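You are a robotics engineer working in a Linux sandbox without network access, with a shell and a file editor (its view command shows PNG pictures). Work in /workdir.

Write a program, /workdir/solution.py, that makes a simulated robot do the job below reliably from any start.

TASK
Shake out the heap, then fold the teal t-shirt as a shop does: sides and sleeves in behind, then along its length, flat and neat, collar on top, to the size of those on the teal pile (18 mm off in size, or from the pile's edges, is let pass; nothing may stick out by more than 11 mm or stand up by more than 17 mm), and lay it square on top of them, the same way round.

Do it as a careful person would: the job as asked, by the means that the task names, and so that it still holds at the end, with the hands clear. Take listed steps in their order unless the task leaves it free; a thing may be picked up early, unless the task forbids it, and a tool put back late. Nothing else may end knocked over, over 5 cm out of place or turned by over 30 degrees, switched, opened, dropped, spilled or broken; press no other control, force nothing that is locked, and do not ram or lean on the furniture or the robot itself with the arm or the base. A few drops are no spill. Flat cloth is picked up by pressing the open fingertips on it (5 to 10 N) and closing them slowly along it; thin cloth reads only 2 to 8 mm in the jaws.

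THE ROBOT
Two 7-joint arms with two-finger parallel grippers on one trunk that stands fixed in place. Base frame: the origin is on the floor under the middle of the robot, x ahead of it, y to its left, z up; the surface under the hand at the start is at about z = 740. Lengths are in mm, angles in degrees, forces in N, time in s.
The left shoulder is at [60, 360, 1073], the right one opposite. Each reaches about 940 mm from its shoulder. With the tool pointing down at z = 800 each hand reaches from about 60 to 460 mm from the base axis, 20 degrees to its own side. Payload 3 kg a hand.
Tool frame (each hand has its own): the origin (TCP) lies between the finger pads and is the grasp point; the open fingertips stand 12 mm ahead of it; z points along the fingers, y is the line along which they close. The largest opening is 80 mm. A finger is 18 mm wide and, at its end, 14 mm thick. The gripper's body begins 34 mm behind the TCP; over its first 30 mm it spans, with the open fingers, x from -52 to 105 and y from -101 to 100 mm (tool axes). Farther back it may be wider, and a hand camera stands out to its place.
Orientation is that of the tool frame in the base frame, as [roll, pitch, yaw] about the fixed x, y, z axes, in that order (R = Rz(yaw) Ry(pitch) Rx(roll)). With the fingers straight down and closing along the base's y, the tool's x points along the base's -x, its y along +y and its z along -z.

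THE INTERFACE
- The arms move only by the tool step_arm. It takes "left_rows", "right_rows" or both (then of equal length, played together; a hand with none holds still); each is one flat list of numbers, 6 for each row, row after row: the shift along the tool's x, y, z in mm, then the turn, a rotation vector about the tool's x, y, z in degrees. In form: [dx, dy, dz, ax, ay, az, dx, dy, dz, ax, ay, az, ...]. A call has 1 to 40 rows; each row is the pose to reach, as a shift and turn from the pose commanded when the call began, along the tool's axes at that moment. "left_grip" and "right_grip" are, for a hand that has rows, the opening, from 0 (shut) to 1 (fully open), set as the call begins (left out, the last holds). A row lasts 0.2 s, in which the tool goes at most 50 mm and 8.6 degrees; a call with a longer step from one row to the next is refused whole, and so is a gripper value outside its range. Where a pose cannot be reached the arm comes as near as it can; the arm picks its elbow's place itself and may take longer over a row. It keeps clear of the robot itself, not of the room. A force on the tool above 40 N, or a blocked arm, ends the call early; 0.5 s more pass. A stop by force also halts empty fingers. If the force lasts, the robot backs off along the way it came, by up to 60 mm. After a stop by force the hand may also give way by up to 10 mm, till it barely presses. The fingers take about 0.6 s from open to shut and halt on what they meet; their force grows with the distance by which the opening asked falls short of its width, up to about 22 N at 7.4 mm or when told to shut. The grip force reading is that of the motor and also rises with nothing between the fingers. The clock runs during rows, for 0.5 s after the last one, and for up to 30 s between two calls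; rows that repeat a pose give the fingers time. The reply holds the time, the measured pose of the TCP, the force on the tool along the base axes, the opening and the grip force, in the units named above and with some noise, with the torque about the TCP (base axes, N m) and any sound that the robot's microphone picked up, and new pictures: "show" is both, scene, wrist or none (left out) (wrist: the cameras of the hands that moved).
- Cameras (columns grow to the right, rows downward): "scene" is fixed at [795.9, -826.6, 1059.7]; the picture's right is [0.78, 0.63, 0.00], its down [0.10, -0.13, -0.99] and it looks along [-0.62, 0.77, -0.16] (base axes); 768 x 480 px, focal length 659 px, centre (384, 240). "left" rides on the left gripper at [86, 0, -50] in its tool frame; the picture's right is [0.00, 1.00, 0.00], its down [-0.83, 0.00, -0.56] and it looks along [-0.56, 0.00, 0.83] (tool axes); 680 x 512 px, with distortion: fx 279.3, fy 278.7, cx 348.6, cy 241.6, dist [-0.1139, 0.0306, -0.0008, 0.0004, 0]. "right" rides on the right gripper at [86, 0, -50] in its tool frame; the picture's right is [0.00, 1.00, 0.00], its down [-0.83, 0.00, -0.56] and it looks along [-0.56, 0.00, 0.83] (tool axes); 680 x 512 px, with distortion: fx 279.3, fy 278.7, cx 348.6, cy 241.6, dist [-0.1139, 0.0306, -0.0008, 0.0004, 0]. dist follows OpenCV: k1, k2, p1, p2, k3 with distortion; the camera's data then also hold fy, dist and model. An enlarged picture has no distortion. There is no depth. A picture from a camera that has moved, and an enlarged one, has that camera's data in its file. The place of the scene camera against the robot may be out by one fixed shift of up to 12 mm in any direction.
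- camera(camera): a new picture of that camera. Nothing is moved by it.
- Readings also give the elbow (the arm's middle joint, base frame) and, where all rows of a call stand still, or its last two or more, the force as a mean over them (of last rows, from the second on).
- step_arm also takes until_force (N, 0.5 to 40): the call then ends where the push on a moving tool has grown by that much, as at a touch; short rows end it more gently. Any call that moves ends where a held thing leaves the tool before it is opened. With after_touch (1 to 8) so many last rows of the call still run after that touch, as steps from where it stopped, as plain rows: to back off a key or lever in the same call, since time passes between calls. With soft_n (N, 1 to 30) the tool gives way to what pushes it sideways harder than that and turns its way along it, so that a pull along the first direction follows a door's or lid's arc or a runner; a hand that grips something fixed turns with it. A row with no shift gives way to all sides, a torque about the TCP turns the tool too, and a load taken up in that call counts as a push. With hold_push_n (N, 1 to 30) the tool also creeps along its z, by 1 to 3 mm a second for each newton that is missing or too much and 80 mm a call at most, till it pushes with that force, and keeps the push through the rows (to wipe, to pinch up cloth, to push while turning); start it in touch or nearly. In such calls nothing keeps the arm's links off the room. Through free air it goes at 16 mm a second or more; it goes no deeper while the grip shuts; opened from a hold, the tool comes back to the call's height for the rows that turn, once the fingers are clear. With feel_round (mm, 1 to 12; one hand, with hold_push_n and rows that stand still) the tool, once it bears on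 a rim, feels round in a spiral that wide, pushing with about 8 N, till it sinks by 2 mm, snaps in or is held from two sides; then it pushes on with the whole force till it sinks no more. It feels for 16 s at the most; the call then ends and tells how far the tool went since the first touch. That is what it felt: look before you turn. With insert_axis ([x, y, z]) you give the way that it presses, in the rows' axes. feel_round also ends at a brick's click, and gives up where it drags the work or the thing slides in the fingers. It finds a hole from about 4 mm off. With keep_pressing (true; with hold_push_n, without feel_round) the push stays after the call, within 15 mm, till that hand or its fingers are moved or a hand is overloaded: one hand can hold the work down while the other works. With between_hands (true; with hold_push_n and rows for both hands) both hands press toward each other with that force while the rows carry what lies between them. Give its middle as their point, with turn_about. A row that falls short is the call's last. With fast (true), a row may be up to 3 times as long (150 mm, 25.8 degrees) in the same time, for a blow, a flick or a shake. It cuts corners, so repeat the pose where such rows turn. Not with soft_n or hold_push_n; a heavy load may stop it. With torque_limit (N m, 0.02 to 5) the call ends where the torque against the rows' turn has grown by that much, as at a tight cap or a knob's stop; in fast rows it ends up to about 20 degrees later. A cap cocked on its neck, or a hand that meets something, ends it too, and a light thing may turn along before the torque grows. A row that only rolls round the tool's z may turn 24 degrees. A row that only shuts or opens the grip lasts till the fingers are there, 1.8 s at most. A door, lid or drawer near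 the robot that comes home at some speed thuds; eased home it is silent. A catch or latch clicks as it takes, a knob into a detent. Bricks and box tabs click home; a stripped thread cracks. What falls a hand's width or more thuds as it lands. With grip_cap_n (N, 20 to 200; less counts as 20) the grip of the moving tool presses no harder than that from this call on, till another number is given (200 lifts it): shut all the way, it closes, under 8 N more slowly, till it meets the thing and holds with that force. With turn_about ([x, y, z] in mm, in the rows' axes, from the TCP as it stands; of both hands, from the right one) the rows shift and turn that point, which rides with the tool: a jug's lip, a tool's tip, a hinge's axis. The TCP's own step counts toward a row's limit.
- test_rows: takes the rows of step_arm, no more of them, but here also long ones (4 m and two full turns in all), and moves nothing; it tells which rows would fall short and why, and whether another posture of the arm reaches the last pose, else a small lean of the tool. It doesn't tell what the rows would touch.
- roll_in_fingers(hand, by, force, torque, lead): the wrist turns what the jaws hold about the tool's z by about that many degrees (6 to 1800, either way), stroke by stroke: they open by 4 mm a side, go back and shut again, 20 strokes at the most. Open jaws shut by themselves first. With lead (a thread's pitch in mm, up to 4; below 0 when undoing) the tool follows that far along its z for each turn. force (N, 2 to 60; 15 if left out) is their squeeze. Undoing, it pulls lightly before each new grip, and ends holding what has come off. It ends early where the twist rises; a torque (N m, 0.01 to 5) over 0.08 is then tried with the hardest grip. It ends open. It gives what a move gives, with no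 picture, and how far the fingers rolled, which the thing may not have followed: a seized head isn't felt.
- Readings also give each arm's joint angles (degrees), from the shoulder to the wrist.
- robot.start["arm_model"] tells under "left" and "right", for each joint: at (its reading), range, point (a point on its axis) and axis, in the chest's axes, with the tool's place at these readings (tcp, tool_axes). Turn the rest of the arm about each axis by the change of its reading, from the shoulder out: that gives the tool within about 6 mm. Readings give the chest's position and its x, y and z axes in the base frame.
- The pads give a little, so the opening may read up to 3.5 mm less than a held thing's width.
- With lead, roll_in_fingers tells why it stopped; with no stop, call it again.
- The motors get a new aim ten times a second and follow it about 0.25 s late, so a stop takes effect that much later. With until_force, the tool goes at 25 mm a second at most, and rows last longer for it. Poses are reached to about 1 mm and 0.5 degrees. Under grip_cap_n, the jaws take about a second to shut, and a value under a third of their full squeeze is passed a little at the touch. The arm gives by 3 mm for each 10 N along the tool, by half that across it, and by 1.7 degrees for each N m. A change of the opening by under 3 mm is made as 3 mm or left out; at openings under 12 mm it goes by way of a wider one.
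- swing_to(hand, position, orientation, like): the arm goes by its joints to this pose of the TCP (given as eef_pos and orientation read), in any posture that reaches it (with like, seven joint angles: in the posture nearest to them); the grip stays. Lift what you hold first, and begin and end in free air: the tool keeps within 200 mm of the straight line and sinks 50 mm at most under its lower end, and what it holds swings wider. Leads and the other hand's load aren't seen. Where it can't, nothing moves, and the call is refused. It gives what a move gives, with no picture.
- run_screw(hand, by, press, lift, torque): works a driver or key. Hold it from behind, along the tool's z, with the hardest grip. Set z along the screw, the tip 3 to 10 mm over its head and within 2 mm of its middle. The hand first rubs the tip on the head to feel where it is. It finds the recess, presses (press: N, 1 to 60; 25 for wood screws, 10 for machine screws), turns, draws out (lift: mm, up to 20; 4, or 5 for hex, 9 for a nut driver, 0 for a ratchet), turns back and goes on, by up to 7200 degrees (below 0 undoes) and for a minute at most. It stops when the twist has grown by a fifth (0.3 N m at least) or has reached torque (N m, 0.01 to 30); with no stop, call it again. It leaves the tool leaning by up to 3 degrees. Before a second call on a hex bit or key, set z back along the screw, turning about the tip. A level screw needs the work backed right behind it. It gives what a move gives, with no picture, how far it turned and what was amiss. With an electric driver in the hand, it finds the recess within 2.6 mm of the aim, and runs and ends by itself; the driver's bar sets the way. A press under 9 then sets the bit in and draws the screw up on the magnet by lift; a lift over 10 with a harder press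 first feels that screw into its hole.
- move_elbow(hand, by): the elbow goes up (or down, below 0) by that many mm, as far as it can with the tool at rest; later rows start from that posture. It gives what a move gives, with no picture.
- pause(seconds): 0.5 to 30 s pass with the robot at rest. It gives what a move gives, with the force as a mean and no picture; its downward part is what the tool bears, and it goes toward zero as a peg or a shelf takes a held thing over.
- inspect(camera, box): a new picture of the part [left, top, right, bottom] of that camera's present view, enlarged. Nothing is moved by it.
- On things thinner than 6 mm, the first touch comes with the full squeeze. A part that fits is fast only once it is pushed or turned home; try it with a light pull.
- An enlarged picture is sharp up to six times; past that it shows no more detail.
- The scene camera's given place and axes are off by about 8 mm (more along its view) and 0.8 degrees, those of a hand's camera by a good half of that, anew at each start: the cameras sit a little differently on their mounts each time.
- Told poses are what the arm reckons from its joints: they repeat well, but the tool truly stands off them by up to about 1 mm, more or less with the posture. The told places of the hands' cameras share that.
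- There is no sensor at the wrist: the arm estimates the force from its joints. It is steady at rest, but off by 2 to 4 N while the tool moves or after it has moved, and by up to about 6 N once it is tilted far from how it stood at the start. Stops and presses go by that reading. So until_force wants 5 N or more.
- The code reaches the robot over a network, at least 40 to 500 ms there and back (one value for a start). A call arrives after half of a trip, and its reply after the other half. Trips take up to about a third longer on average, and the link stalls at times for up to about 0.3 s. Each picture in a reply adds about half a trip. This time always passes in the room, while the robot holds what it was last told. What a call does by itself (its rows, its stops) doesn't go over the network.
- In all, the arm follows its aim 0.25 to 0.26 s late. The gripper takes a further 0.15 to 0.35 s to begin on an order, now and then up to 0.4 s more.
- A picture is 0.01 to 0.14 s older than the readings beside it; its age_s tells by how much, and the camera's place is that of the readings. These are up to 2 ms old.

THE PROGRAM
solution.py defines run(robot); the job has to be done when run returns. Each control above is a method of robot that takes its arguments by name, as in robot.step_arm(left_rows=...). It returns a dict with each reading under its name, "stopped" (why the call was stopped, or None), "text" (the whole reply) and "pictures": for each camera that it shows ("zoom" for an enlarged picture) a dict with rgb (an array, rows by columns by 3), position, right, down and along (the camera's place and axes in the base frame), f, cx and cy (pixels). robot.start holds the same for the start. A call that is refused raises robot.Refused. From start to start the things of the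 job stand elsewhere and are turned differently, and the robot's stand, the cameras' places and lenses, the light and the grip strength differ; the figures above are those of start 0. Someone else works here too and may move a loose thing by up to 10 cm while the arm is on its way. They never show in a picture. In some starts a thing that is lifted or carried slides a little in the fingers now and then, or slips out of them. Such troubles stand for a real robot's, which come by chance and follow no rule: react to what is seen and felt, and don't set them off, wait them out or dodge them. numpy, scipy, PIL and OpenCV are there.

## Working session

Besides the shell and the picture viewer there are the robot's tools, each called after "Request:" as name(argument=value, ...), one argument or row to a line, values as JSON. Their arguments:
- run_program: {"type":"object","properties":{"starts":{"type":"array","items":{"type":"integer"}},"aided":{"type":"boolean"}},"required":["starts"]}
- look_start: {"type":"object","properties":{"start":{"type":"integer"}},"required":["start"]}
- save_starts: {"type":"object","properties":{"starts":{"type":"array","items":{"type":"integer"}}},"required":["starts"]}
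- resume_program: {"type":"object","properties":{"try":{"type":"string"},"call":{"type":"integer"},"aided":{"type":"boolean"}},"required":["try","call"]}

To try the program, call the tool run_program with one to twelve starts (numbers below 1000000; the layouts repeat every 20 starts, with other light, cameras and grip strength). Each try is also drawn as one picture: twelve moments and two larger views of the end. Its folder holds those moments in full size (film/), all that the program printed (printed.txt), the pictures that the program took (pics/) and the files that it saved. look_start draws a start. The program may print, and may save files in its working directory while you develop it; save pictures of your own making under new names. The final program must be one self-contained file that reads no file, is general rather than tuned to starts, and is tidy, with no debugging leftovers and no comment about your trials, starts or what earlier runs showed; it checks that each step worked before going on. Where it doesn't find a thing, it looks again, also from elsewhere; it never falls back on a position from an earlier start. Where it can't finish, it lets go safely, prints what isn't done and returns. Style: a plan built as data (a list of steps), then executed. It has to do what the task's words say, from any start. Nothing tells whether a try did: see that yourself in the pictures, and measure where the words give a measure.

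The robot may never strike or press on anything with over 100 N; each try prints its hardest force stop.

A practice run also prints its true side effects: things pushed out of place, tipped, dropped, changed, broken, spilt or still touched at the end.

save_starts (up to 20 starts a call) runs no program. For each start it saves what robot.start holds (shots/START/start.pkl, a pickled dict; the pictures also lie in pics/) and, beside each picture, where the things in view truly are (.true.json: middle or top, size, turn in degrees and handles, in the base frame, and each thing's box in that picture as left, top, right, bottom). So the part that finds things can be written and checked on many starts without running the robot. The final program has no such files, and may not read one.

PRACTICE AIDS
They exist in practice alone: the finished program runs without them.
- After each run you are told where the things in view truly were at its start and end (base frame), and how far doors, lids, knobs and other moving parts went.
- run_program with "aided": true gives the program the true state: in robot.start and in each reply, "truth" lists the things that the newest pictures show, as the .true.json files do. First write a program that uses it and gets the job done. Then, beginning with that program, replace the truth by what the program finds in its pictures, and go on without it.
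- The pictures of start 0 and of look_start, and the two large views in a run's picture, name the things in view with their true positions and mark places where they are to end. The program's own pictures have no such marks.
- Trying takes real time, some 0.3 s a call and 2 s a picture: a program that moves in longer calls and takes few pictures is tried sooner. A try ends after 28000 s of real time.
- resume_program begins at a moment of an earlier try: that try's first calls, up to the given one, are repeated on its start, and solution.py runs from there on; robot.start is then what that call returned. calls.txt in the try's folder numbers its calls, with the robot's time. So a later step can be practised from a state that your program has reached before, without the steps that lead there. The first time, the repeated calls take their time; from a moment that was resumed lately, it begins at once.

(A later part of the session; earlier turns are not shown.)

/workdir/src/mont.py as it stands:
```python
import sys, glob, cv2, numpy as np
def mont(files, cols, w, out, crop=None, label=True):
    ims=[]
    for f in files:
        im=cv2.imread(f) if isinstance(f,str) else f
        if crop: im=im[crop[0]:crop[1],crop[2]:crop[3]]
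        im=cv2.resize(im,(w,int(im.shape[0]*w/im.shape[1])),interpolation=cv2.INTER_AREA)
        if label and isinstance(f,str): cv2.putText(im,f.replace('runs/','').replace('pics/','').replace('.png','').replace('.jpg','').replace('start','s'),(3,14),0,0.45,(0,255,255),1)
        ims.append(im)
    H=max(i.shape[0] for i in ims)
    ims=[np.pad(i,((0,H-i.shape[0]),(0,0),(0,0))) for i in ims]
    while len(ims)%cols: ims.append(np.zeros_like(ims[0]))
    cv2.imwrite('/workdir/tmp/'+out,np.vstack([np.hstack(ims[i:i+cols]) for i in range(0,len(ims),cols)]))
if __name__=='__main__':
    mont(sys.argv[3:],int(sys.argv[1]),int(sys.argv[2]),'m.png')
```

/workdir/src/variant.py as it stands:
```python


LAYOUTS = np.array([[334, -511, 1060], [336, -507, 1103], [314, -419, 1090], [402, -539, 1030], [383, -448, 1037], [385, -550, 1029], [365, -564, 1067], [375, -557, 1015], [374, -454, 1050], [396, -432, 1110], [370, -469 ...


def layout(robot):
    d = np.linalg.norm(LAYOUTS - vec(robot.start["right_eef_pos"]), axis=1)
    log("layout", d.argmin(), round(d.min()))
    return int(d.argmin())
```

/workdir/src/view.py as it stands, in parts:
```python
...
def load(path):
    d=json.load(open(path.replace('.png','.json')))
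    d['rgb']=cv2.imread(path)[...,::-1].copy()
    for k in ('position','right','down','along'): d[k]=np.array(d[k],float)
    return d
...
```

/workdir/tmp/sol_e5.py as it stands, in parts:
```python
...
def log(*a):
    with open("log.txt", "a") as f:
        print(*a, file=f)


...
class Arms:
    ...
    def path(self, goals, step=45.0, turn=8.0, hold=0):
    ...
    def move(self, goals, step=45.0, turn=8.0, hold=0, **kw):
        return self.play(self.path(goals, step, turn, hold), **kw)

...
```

View /workdir/tmp/m.png

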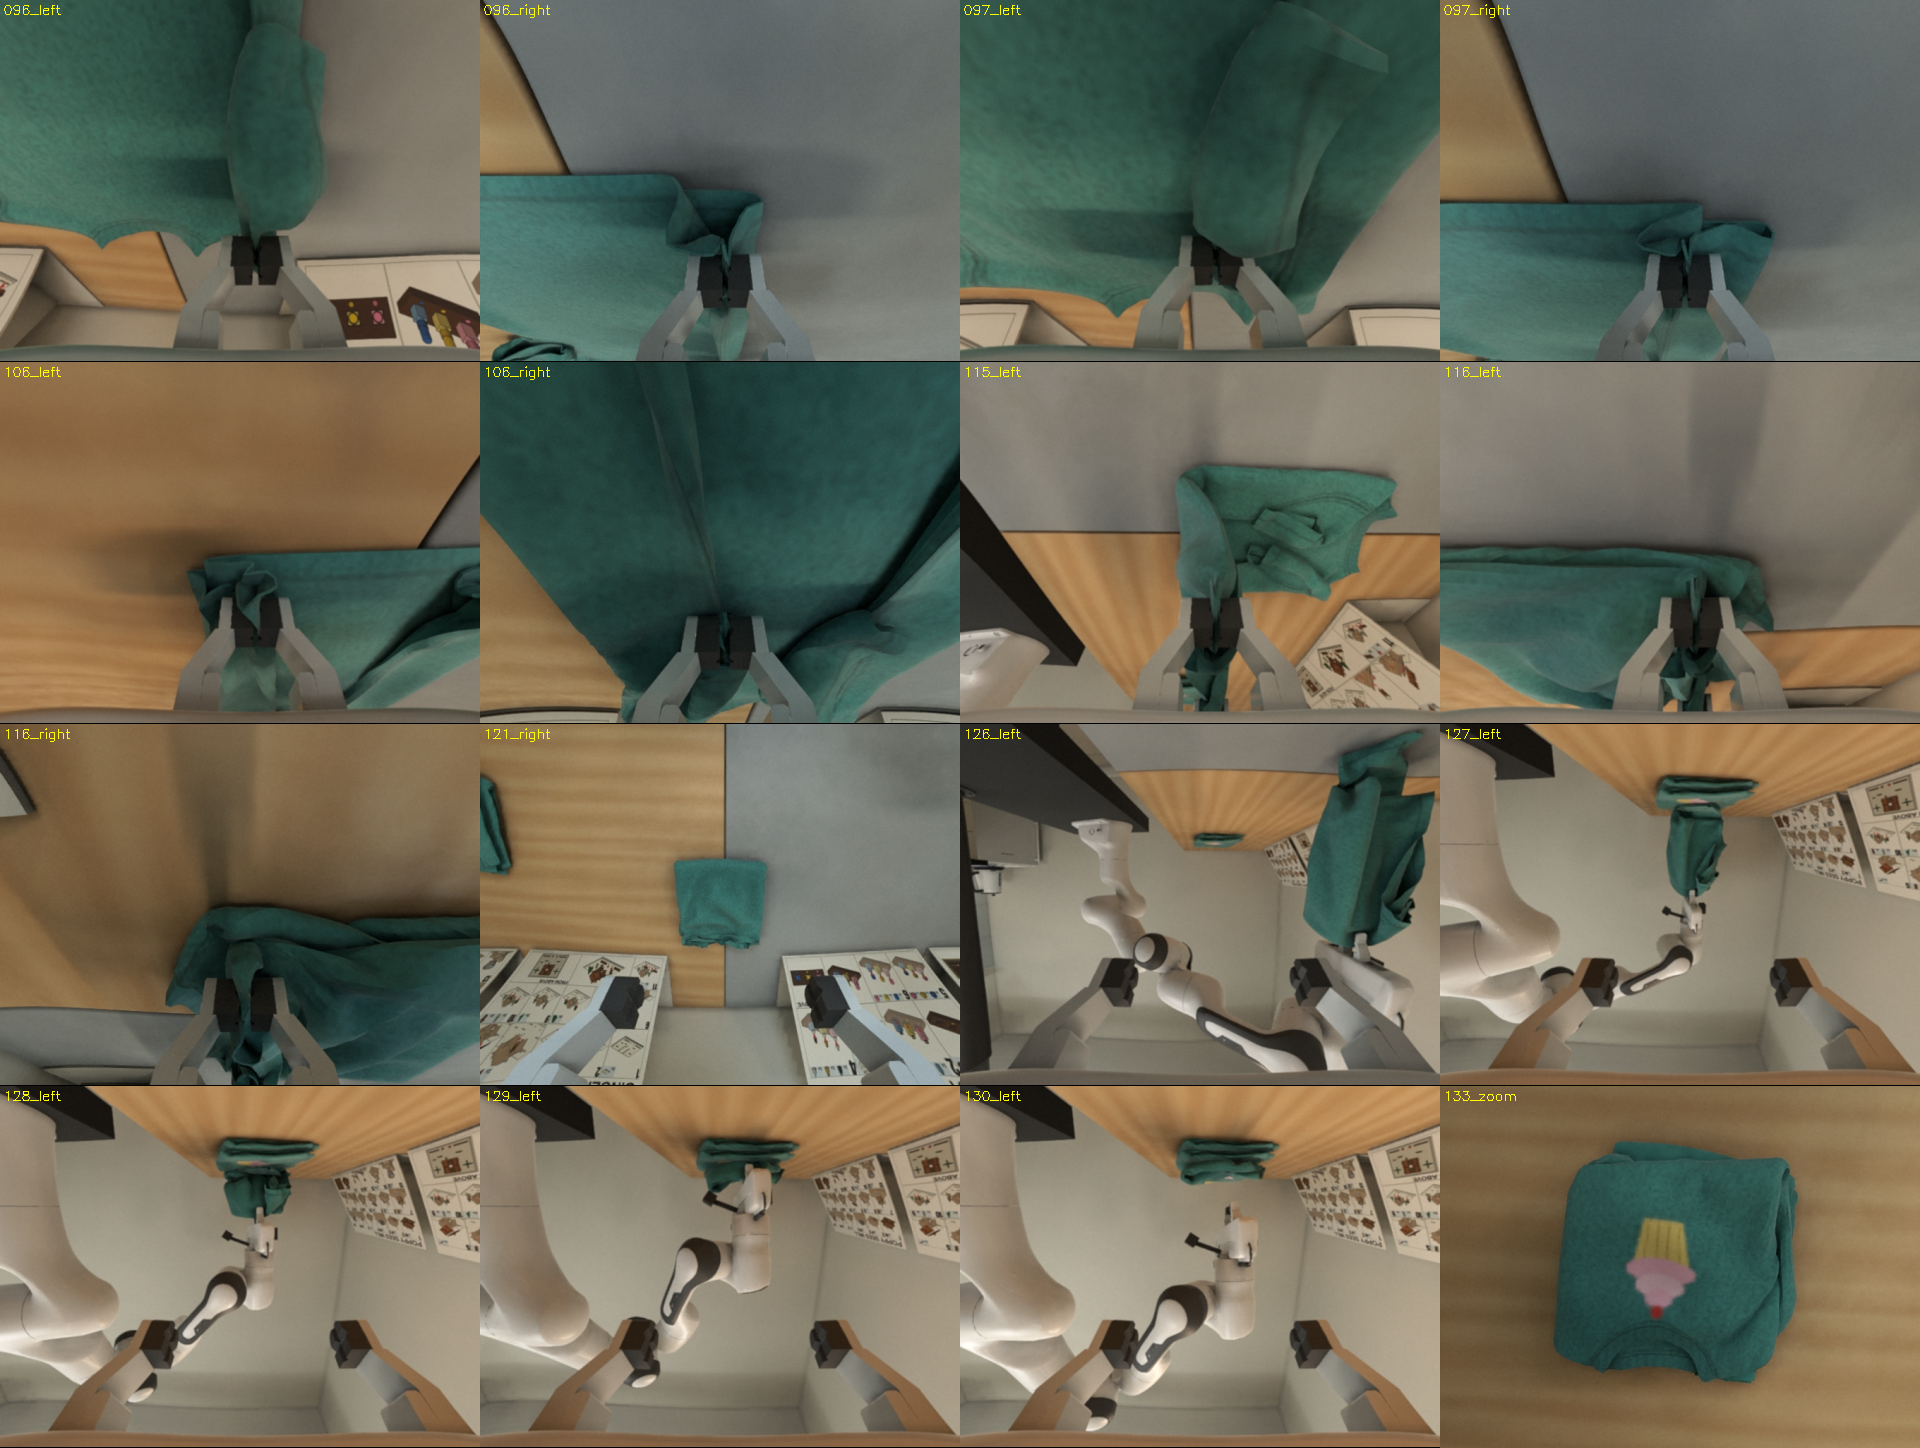

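```bash
cd /workdir; cp solution.py tmp/sol_e5.py; cat > src/e7.py <<'E'


def run(robot):
    import os
    log("begin", time.strftime("%H:%M:%S"), os.getcwd(), os.path.exists("/workdir/src"), os.cpu_count(), list(robot.start.keys()))
    A = Arms(robot)
    for k in range(10):
        A.move({"left": ((440, 460 - 20 * (k % 2), 1080), None)}, show="wrist")
    log("end", time.strftime("%H:%M:%S"))
E
cat src/lib.py src/vis.py src/cal.py src/variant.py src/e7.py > solution.py
```

```text
(no output)
```

Request:
resume_program(
  try="009_start10",
  call=2,
  aided=true,
)

```text
start 10: the program ran to its end; ended at 16 s after 10 calls; force stops 0; side effects: none; picture: runs/010_start10/film.png
truly, at the start (base frame, mm): teal t-shirt middle [497.0, -275.0, 775.0], its own corners (two of the hem, then the upper outer ends) [[416.0, -270.0, 742.0], [492.0, -252.0, 741.0], [514.0, -373.0, 741.0], [436.0, -202.0, 743.0]], the middle of its top edge [588.0, -328.0, 741.0], 17% lying open; folded teal t-shirt middle [480.0, -622.0, 771.0], turned -99.0 degrees; folded teal t-shirt middle [489.0, -626.0, 750.0], turned -101.0 degrees
truly, at the end (base frame, mm): teal t-shirt middle [497.0, -275.0, 775.0], its own corners (two of the hem, then the upper outer ends) [[416.0, -270.0, 742.0], [492.0, -252.0, 741.0], [514.0, -373.0, 741.0], [436.0, -202.0, 743.0]], the middle of its top edge [588.0, -328.0, 741.0], 17% lying open; folded teal t-shirt middle [480.0, -622.0, 771.0], turned -99.0 degrees; folded teal t-shirt middle [489.0, -626.0, 750.0], turned -101.0 degrees
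```

Request:
resume_program(
  try="009_start5",
  call=2,
  aided=true,
)

```text
start 5: the program ran to its end; ended at 14 s after 10 calls; force stops 0; side effects: none; picture: runs/011_start5/film.png
truly, at the start (base frame, mm): teal t-shirt middle [480.0, -295.0, 775.0], its own corners (two of the hem, then the upper outer ends) [[560.0, -299.0, 742.0], [484.0, -318.0, 741.0], [462.0, -197.0, 741.0], [540.0, -368.0, 743.0]], the middle of its top edge [388.0, -242.0, 741.0], 17% lying open; folded teal t-shirt middle [523.0, -676.0, 771.0], turned -83.0 degrees; folded teal t-shirt middle [535.0, -666.0, 750.0], turned -86.0 degrees
truly, at the end (base frame, mm): teal t-shirt middle [480.0, -295.0, 775.0], its own corners (two of the hem, then the upper outer ends) [[560.0, -299.0, 742.0], [484.0, -318.0, 741.0], [462.0, -197.0, 741.0], [540.0, -368.0, 743.0]], the middle of its top edge [388.0, -242.0, 741.0], 17% lying open; folded teal t-shirt middle [523.0, -676.0, 771.0], turned -83.0 degrees; folded teal t-shirt middle [535.0, -666.0, 750.0], turned -86.0 degrees
```

```bash
cd /workdir; ls -d runs/01*; grep -E "^(begin|end)" runs/01*/log.txt | cut -c1-600
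```

```text
runs/010_start10
runs/011_start5
runs/010_start10/log.txt:begin 18:50:29 /workdir/runs/010_start10 True 2 ['stopped', 'text', 'time', 'left_eef_pos', 'left_orientation', 'left_force', 'left_torque', 'left_gripper_width', 'left_grasp_force', 'left_joint angles', 'left_elbow', 'right_eef_pos', 'right_orientation', 'right_force', 'right_torque', 'right_gripper_width', 'right_grasp_force', 'right_joint angles', 'right_elbow', "left joints allow a turn about the tool's z of", "right joints allow a turn about the tool's z of", 'chest position', 'chest axes', 'truth', 'pictures', 'arm_model']
runs/010_start10/log.txt:end 18:50:40
runs/011_start5/log.txt:begin 18:51:13 /workdir/runs/011_start5 True 2 ['stopped', 'text', 'time', 'left_eef_pos', 'left_orientation', 'left_force', 'left_torque', 'left_gripper_width', 'left_grasp_force', 'left_joint angles', 'left_elbow', 'right_eef_pos', 'right_orientation', 'right_force', 'right_torque', 'right_gripper_width', 'right_grasp_force', 'right_joint angles', 'right_elbow', "left joints allow a turn about the tool's z of", "right joints allow a turn about the tool's z of", 'chest position', 'chest axes', 'truth', 'pictures', 'arm_model']
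runs/011_start5/log.txt:end 18:51:23
```

```bash
cd /workdir; for x in "1 45" "2 39" "3 45" "4 40" "4 124" "8 39" "10 39" "5 93" "0 73" "0 74"; do set -- $x; echo "== $1"; awk -v a="#$(( $2 - 2 )) " -v b="#$(( $2 + 1 )) " 'index($0,a)==1{p=1} index($0,b)==1{p=0} p' runs/009_start$1/log.txt | grep -v "^   T" | sed 's/ q=.*//; s/wall=[0-9]* //; s/stop=None//; s/stop=stopped.*/STOP/' | tr '\n' ' ' | sed 's/#/\n#/g; s/  */ /g'; echo; done 2>&1 | cut -c1-220 | grep -v '^$'
```

```text
== 1
#43 hover t=124.4 l p=[763.4, 276.4, 763.4] err=0.7/0.3 F=[-1.0, 0.9, 0.0] w=48.0 r p=[534.3, 7.3, 764.4] err=0.4/0.2 F=[-0.5, 0.9, -0.7] w=48.0 
#44 touch t=125.9 l p=[763.8, 276.7, 752.5] err=4.5/0.2 F=[-1.5, 0.3, 3.3] w=47.9 r p=[535.0, 7.8, 754.7] err=2.5/0.3 F=[-0.2, 0.6, 6.5] w=48.0 
#45 shut t=127.7 STOP l p=[763.3, 277.0, 752.5] err=0.6/0.2 F=[-0.9, 0.7, 0.0] w=3.4 r p=[535.0, 8.8, 755.1] err=2.0/0.3 F=[0.2, 0.4, 2.4] w=17.8 
== 2
#37 hover t=102.4 l p=[471.8, 65.2, 763.7] err=0.6/0.1 F=[0.6, -1.5, -0.2] w=47.9 r p=[720.6, -247.9, 764.1] err=0.6/0.2 F=[0.3, 0.7, -0.9] w=47.9 
#38 touch t=103.8 l p=[471.6, 64.9, 754.9] err=2.1/0.3 F=[1.0, -1.0, 5.5] w=47.9 r p=[721.1, -247.5, 752.7] err=4.3/0.1 F=[-1.0, 0.3, 6.8] w=47.9 
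#39 shut t=105.0 STOP l p=[471.7, 64.7, 755.0] err=1.3/0.4 F=[-0.8, -0.7, 1.5] w=5.1 r p=[721.8, -248.1, 752.8] err=1.6/0.1 F=[-0.4, 0.7, 0.7] w=9.9 
== 3
#43 hover t=120.5 l p=[745.0, 293.2, 763.8] err=1.3/0.1 F=[-1.0, -1.0, -0.8] w=47.7 r p=[487.3, 156.9, 764.2] err=0.8/0.4 F=[-0.5, 0.2, 2.0] w=48.0 
#44 touch t=121.9 l p=[745.0, 291.9, 752.2] err=4.8/0.1 F=[-2.8, -0.2, 6.5] w=47.8 r p=[487.7, 156.1, 756.7] err=0.7/0.4 F=[0.3, 1.8, 2.3] w=48.0 
#45 shut t=123.0 STOP l p=[744.9, 292.3, 752.2] err=1.5/0.0 F=[-3.8, -1.0, 0.7] w=3.2 r p=[487.3, 156.0, 755.7] err=1.1/0.3 F=[-0.6, 0.9, 3.0] w=18.1 
== 4
#38 hover t=106.5 l p=[423.7, 48.4, 764.7] err=1.4/0.2 F=[-0.3, 1.3, 1.5] w=47.5 r p=[730.1, -216.5, 764.8] err=0.9/0.1 F=[-1.3, 0.9, 0.1] w=48.0 
#39 touch t=108.0 l p=[423.4, 50.0, 757.0] err=1.1/0.2 F=[-0.2, -0.3, 2.6] w=47.5 r p=[730.3, -216.3, 751.7] err=5.3/0.1 F=[0.1, -0.1, 5.6] w=47.8 
#40 shut t=109.0 STOP l p=[423.3, 49.8, 756.4] err=0.6/0.2 F=[0.6, -0.4, 1.5] w=27.6 r p=[731.3, -217.0, 751.8] err=1.7/0.0 F=[0.0, -0.1, -0.3] w=27.1 
== 4
#122 hover t=357.5 r p=[495.5, -55.2, 763.9] err=0.9/0.3 F=[-0.6, -0.6, 1.2] w=48.0 
#123 touch t=359.1 r p=[496.6, -54.3, 751.9] err=5.1/0.1 F=[-1.3, -0.3, 4.5] w=48.0 
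#124 shut t=360.3 STOP r p=[497.4, -54.0, 751.9] err=1.1/0.1 F=[-0.1, 0.0, 1.1] w=10.3 
== 8
#37 hover t=110.5 l p=[441.4, 83.9, 764.6] err=0.8/0.2 F=[0.2, 1.0, -1.3] w=48.0 r p=[764.3, -251.4, 763.9] err=0.4/0.2 F=[0.1, 0.6, -0.7] w=48.0 
#38 touch t=111.9 l p=[443.0, 83.9, 754.2] err=3.1/0.4 F=[-0.4, 2.5, 7.0] w=48.0 r p=[764.5, -250.6, 752.4] err=4.6/0.1 F=[-1.1, 0.4, 4.9] w=48.1 
#39 shut t=113.2 STOP l p=[443.5, 83.1, 754.6] err=1.9/0.2 F=[0.1, 0.2, 1.8] w=9.7 r p=[765.0, -250.4, 752.4] err=1.1/0.1 F=[-0.1, 0.5, 0.5] w=4.2 
== 10
#37 hover t=105.7 l p=[426.0, 114.8, 764.0] err=0.2/0.2 F=[-1.4, 0.1, 2.1] w=47.6 r p=[718.9, -247.7, 763.6] err=0.6/0.1 F=[-0.6, -0.2, 0.8] w=48.0 
#38 touch t=107.1 l p=[425.9, 115.3, 757.3] err=0.4/0.2 F=[-1.2, -0.7, 2.5] w=47.6 r p=[718.4, -247.1, 752.3] err=4.7/0.2 F=[-1.2, 0.5, 5.7] w=48.0 
#39 shut t=108.3 STOP l p=[425.8, 115.4, 756.4] err=0.9/0.1 F=[-1.1, 0.2, 3.4] w=37.8 r p=[718.3, -247.7, 752.2] err=1.2/0.2 F=[0.3, -0.5, 0.9] w=25.0 
== 5
== 0
#71 look trouble t=227.4 r p=[467.5, 25.0, 1331.6] err=3.0/0.3 F=[0.7, 2.1, -0.1] w=80.0 l p=[439.7, 459.3, 1078.8] err=1.4/0.2 F=[1.0, -0.4, 1.1] w=80.0 truth {'name': 'teal t-shirt', 'centre': [458.0, -74.0, 790.0], 'c
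#73 hover t=231.6 STOP r p=[461.5, -122.5, 926.4] err=165.7/14.0 F=[0.4, 2.2, -2.9] w=48.1 
== 0
```

```bash
cd /workdir; python3 - <<'E'
import sys,glob; sys.path.insert(0,'src')
from mont import mont
import cv2
F=['runs/009_start0/raw12_sleeves.png','runs/009_start6/raw04_diagonal.png','runs/009_start8/raw05_sleeves.png','runs/009_start9/raw06_sleeves.png','runs/009_start10/raw05_sleeves.png','runs/009_start2/raw10_diagonal.png']
ims=[cv2.convertScaleAbs(cv2.resize(cv2.imread(f)[60:300,180:490],None,fx=2,fy=2,interpolation=cv2.INTER_CUBIC),alpha=1.8,beta=-40) for f in F]
mont(ims,3,620,'m.png')
import json
for f in F:
    t=json.load(open(f.replace('raw','dbg').replace('.png','.json'))); print(t['own_corners'],t['neck'],t['top_z'])
E
```

```text
[[417.0, 192.0, 743.0], [433.0, -148.0, 749.0], [738.0, -218.0, 751.0], [751.0, 285.0, 752.0]] [676.0, 12.0, 746.0] 771.0
[[406.0, -180.0, 742.0], [381.0, 167.0, 744.0], [728.0, 299.0, 753.0], [701.0, -210.0, 753.0]] [646.0, 42.0, 742.0] 774.0
[[453.0, -166.0, 745.0], [417.0, 174.0, 747.0], [749.0, 292.0, 757.0], [755.0, -217.0, 761.0]] [655.0, 29.0, 746.0] 773.0
[[403.0, -134.0, 742.0], [403.0, 206.0, 750.0], [757.0, 287.0, 754.0], [753.0, -238.0, 750.0]] [656.0, 32.0, 746.0] 767.0
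[[451.0, -170.0, 742.0], [415.0, 166.0, 744.0], [743.0, 288.0, 750.0], [748.0, -215.0, 741.0]] [635.0, 24.0, 746.0] 767.0
[[398.0, -130.0, 742.0], [380.0, 216.0, 755.0], [703.0, 297.0, 748.0], [733.0, -173.0, 745.0]] [646.0, 61.0, 746.0] 780.0
```

View /workdir/tmp/m.png

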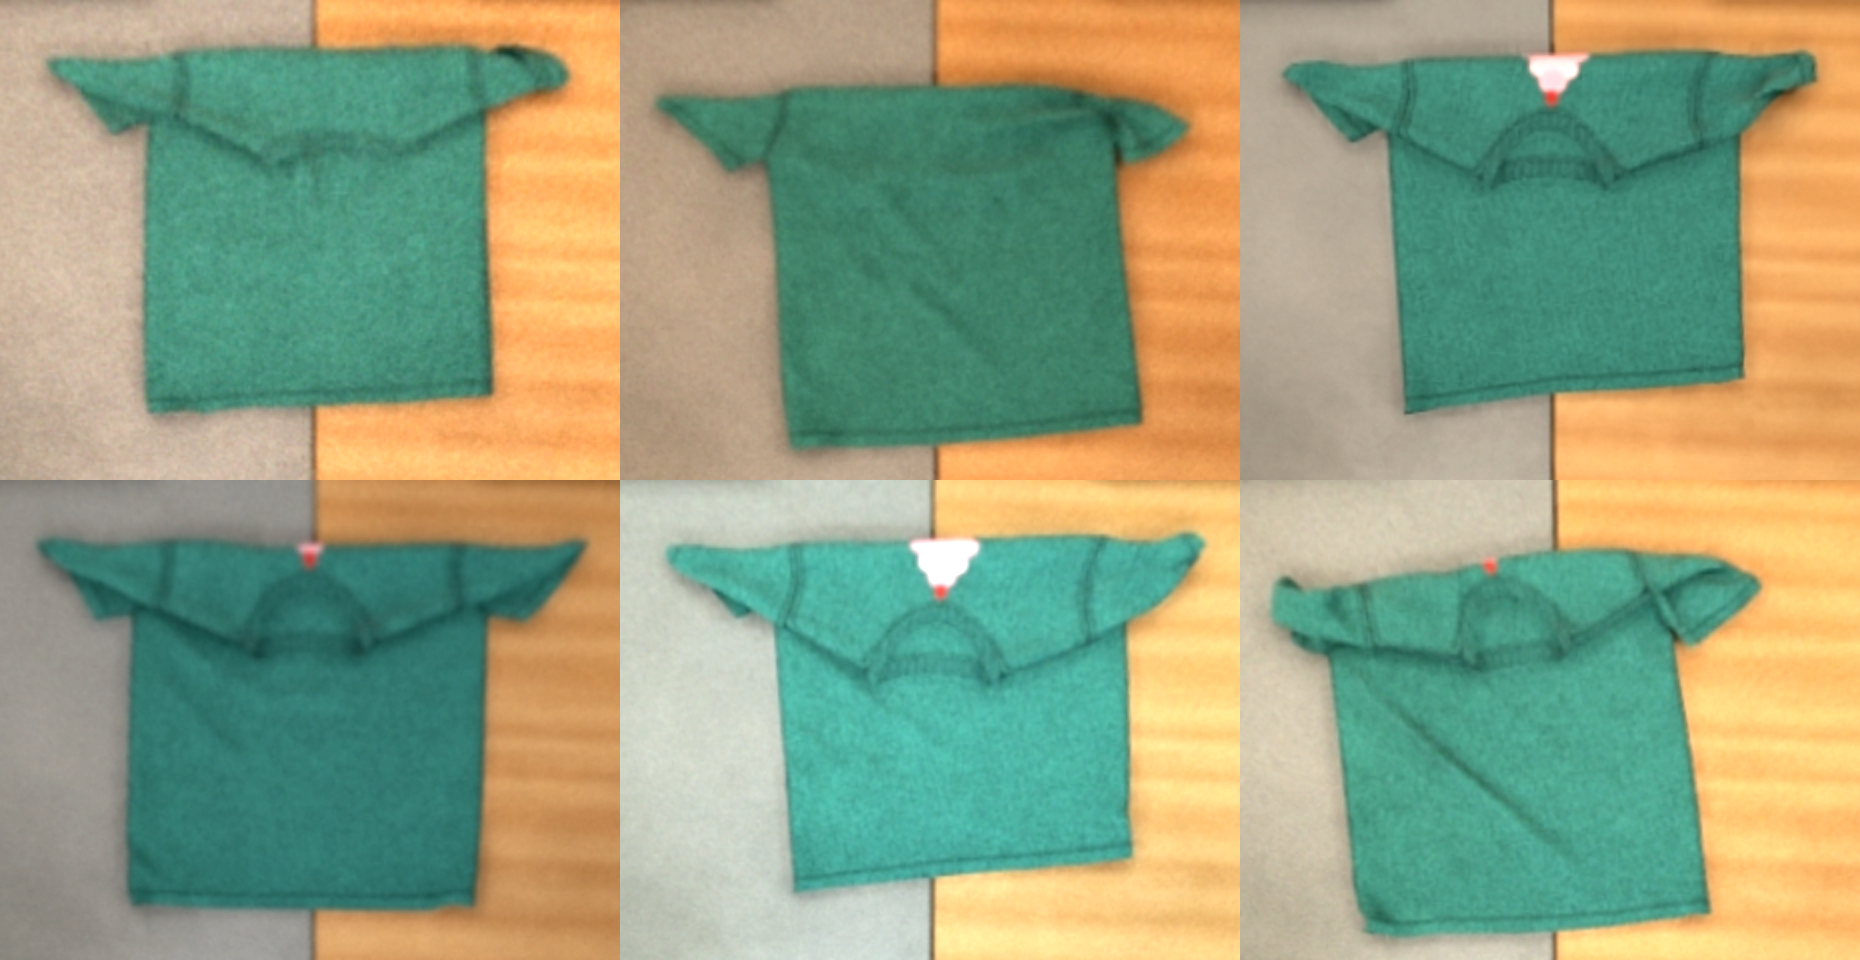

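```bash
cd /workdir; ls; ls src runs | head -150; cat src/lib.py
```

```text
pics
runs
shots
solution.py
src
start0
tmp
runs:
002_start1
003_start0
004_start5
004_start6
005_start14
005_start15
005_start2
005_start5
005_start6
005_start9
006_start20
006_start21
006_start22
006_start23
006_start24
006_start25
006_start26
006_start27
006_start28
006_start29
006_start30
006_start31
007_start0
007_start13
007_start16
007_start17
007_start3
007_start8
008_start0
009_start0
009_start1
009_start10
009_start11
009_start2
009_start3
009_start4
009_start5
009_start6
009_start7
009_start8
009_start9
010_start10
011_start5

src:
cal.py
e1.py
e2.py
e3.py
e4.py
e5.py
e6.py
e7.py
kin.py
lib.py
mock.py
mont.py
strip.py
variant.py
view.py
vis.py
import time, json
import numpy as np
import cv2
from scipy import ndimage as ndi
from scipy.spatial.transform import Rotation as Rot

HANDS = ("left", "right")
SIDE = {"left": 1, "right": -1}
SHOULDER = {h: np.array([60.0, 360.0 * SIDE[h]]) for h in HANDS}
TABLE = 740.0
T0 = time.time()


def log(*a):
    with open("log.txt", "a") as f:
        print(*a, file=f)


def vec(*a):
    return np.array(a if len(a) > 1 else a[0], float)


def unit(v):
    v = np.asarray(v, float)
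    return v / np.linalg.norm(v)


def rot(axis, deg):
    return Rot.from_rotvec(np.radians(deg) * unit(axis)).as_matrix()


def wrap(a, centre=0.0, period=360.0):
    return (a - centre + period / 2) % period - period / 2 + centre


def heading(v):
    return float(np.degrees(np.arctan2(v[1], v[0])))


def other(h):
    return "left" if h == "right" else "right"


def at(xy, z):
    return vec(xy[0], xy[1], z)


DOWN = np.diag([-1.0, 1.0, -1.0])


def down(yaw=0.0, pitch=0.0, roll=0.0):
    return rot((0, 0, 1), yaw) @ rot((0, 1, 0), -pitch) @ rot((1, 0, 0), roll) @ DOWN


def lean(R, toward, deg):
    """Lean the fingertips toward a level direction."""
    return rot(np.cross((toward[0], toward[1], 0), (0, 0, 1)), deg) @ R if deg else R


def yaw_of(h, p, R):
    z = R[:, 2]
    ax = np.cross(z, (0, 0, -1))
    if np.linalg.norm(ax) > 1e-6:
        R = rot(ax, np.degrees(np.arccos(np.clip(-z[2], -1, 1)))) @ R
    return wrap(heading(-R[:, 0]), easy_yaw(h, p))


def easy_yaw(h, p):
    """The middle of the wrist's range with the hand at p."""
    return heading(vec(p)[:2] - SHOULDER[h]) - 45 * SIDE[h]


def in_reach(h, p):
    return 335 < np.linalg.norm(vec(p)[:2] - SHOULDER[h]) < 800


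class Trouble(Exception):
    """A step did not come out as it should.""" 


class Arms:
    def __init__(self, robot):
        self.robot = robot
        self.last = robot.start
        self.cmd = {h: self.pose(h) for h in HANDS}
        self.truth = None
        self.mounts = {h: np.zeros(6) for h in HANDS}
        self.n = 0

    def pose(self, h):
        return (vec(self.last[h + "_eef_pos"]),
                Rot.from_euler("xyz", self.last[h + "_orientation"], degrees=True).as_matrix())

    def note(self, r):
        self.n += 1
        for t in (r.get("truth") or []):
            if t.get("name") == "teal t-shirt":
                self.truth = t

    def picture(self, cam):
        r = self.robot.camera(camera=cam)
        self.note(r)
        return remount(r["pictures"][cam], self.mounts[cam])

    def rows(self, h, poses):
        p0, R0 = self.cmd[h]
        out = []
        for p, R in poses:
            out += list(R0.T @ (p - p0)) + list(Rot.from_matrix(R0.T @ R).as_rotvec(degrees=True))
        return [round(float(x), 2) for x in out]

    def sync(self, h, aim, exact):
        p, R = self.pose(h)
        w = Rot.from_matrix(aim[1].T @ R).as_rotvec()
        force = vec(self.last[h + "_force"])
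        p = p - 0.2 * force * (np.linalg.norm(force) > 4)
        if np.linalg.norm(w) > np.radians(2):
            self.cmd[h] = (p, R)
        else:
            gain = 0.6 if exact and np.linalg.norm(p - aim[0]) < 5 else 1.0
            self.cmd[h] = (aim[0] + gain * (p - aim[0]), aim[1] @ Rot.from_rotvec(0.25 * w).as_matrix())

    def play(self, paths, grip=None, tag="", **kw):
        n = len(next(iter(paths.values())))
        size = int(np.ceil(n / np.ceil(n / 40)))
        for i in range(0, n, size):
            args = {h + "_rows": self.rows(h, p[i:i + size]) for h, p in paths.items()}
            for h, g in (grip or {}).items():
                args[h + "_grip"] = g
            r = self.last = self.robot.step_arm(**args, **kw)
            self.note(r)
            s = f"#{self.n} {tag} t={r['time']:.1f} wall={time.time() - T0:.0f} stop={r['stopped']}"
            for h in paths:
                aim = paths[h][i:i + size][-1]
                self.sync(h, aim, not r["stopped"] and "hold_push_n" not in kw)
                p, R = self.pose(h)
                s += (f"\n   {h[0]} p={r[h + '_eef_pos']} err={np.linalg.norm(p - aim[0]):.1f}/{np.degrees(Rot.from_matrix(R.T @ aim[1]).magnitude()):.1f} F={r[h + '_force']} w={r[h + '_gripper_width']} q={[round(x) for x in r[h + '_joint angles']]}")
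            extra = [l for l in r["text"].split("\n") if not l.startswith(("time", "left", "right", "chest"))]
            log(s, *extra)
            if self.truth:
                log("   T", [[round(x) for x in c] for c in self.truth["own_corners"] + [self.truth["neck"]]], self.truth["lies_open"], self.truth["top_z"])
            if r["stopped"]:
                break
            for h in paths:
                if np.linalg.norm(self.pose(h)[0][:2] - paths[h][i:i + size][-1][0][:2]) > 25:
                    raise Trouble(f"the {h} hand did not get there")
        return self.last

    def path(self, goals, step=45.0, turn=8.0, hold=0):
        goals = {h: g if isinstance(g, list) else [g] for h, g in goals.items()}
        cur = {h: self.cmd[h] for h in goals}
        paths = {h: [] for h in goals}
        for k in range(max(len(g) for g in goals.values())):
            seg = {}
            n = 1
            for h, g in goals.items():
                p, R = g[min(k, len(g) - 1)]
                p = cur[h][0] if p is None else vec(p)
                R = cur[h][1] if R is None else R
                y0, y1 = yaw_of(h, *cur[h]), yaw_of(h, p, R)
                t0 = Rot.from_matrix(cur[h][1] @ down(y0).T).as_rotvec()
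                t1 = Rot.from_matrix(R @ down(y1).T).as_rotvec()
                angle = np.hypot(y1 - y0, np.degrees(np.linalg.norm(t1 - t0)))
                if abs(y1 - y0) > 1:
                    angle *= 1.0 + 0.25 * min(1.0, max(np.linalg.norm(t0), np.linalg.norm(t1)))
                n = max(n, int(np.ceil(np.linalg.norm(p - cur[h][0]) / step)), int(np.ceil(angle / turn)))
                seg[h] = (p, R, y0, y1, t0, t1)
            for h, (p, R, y0, y1, t0, t1) in seg.items():
                p0 = cur[h][0]
                for s in np.arange(1, n + 1) / n:
                    paths[h].append((p0 + (p - p0) * s, Rot.from_rotvec(t0 + (t1 - t0) * s).as_matrix() @ down(y0 + (y1 - y0) * s)))
                cur[h] = (p, R)
        for h in paths:
            paths[h] += [paths[h][-1]] * hold
        return paths

    def move(self, goals, step=45.0, turn=8.0, hold=0, **kw):
        return self.play(self.path(goals, step, turn, hold), **kw)

    def width(self, h):
        return self.last[h + "_gripper_width"]
```

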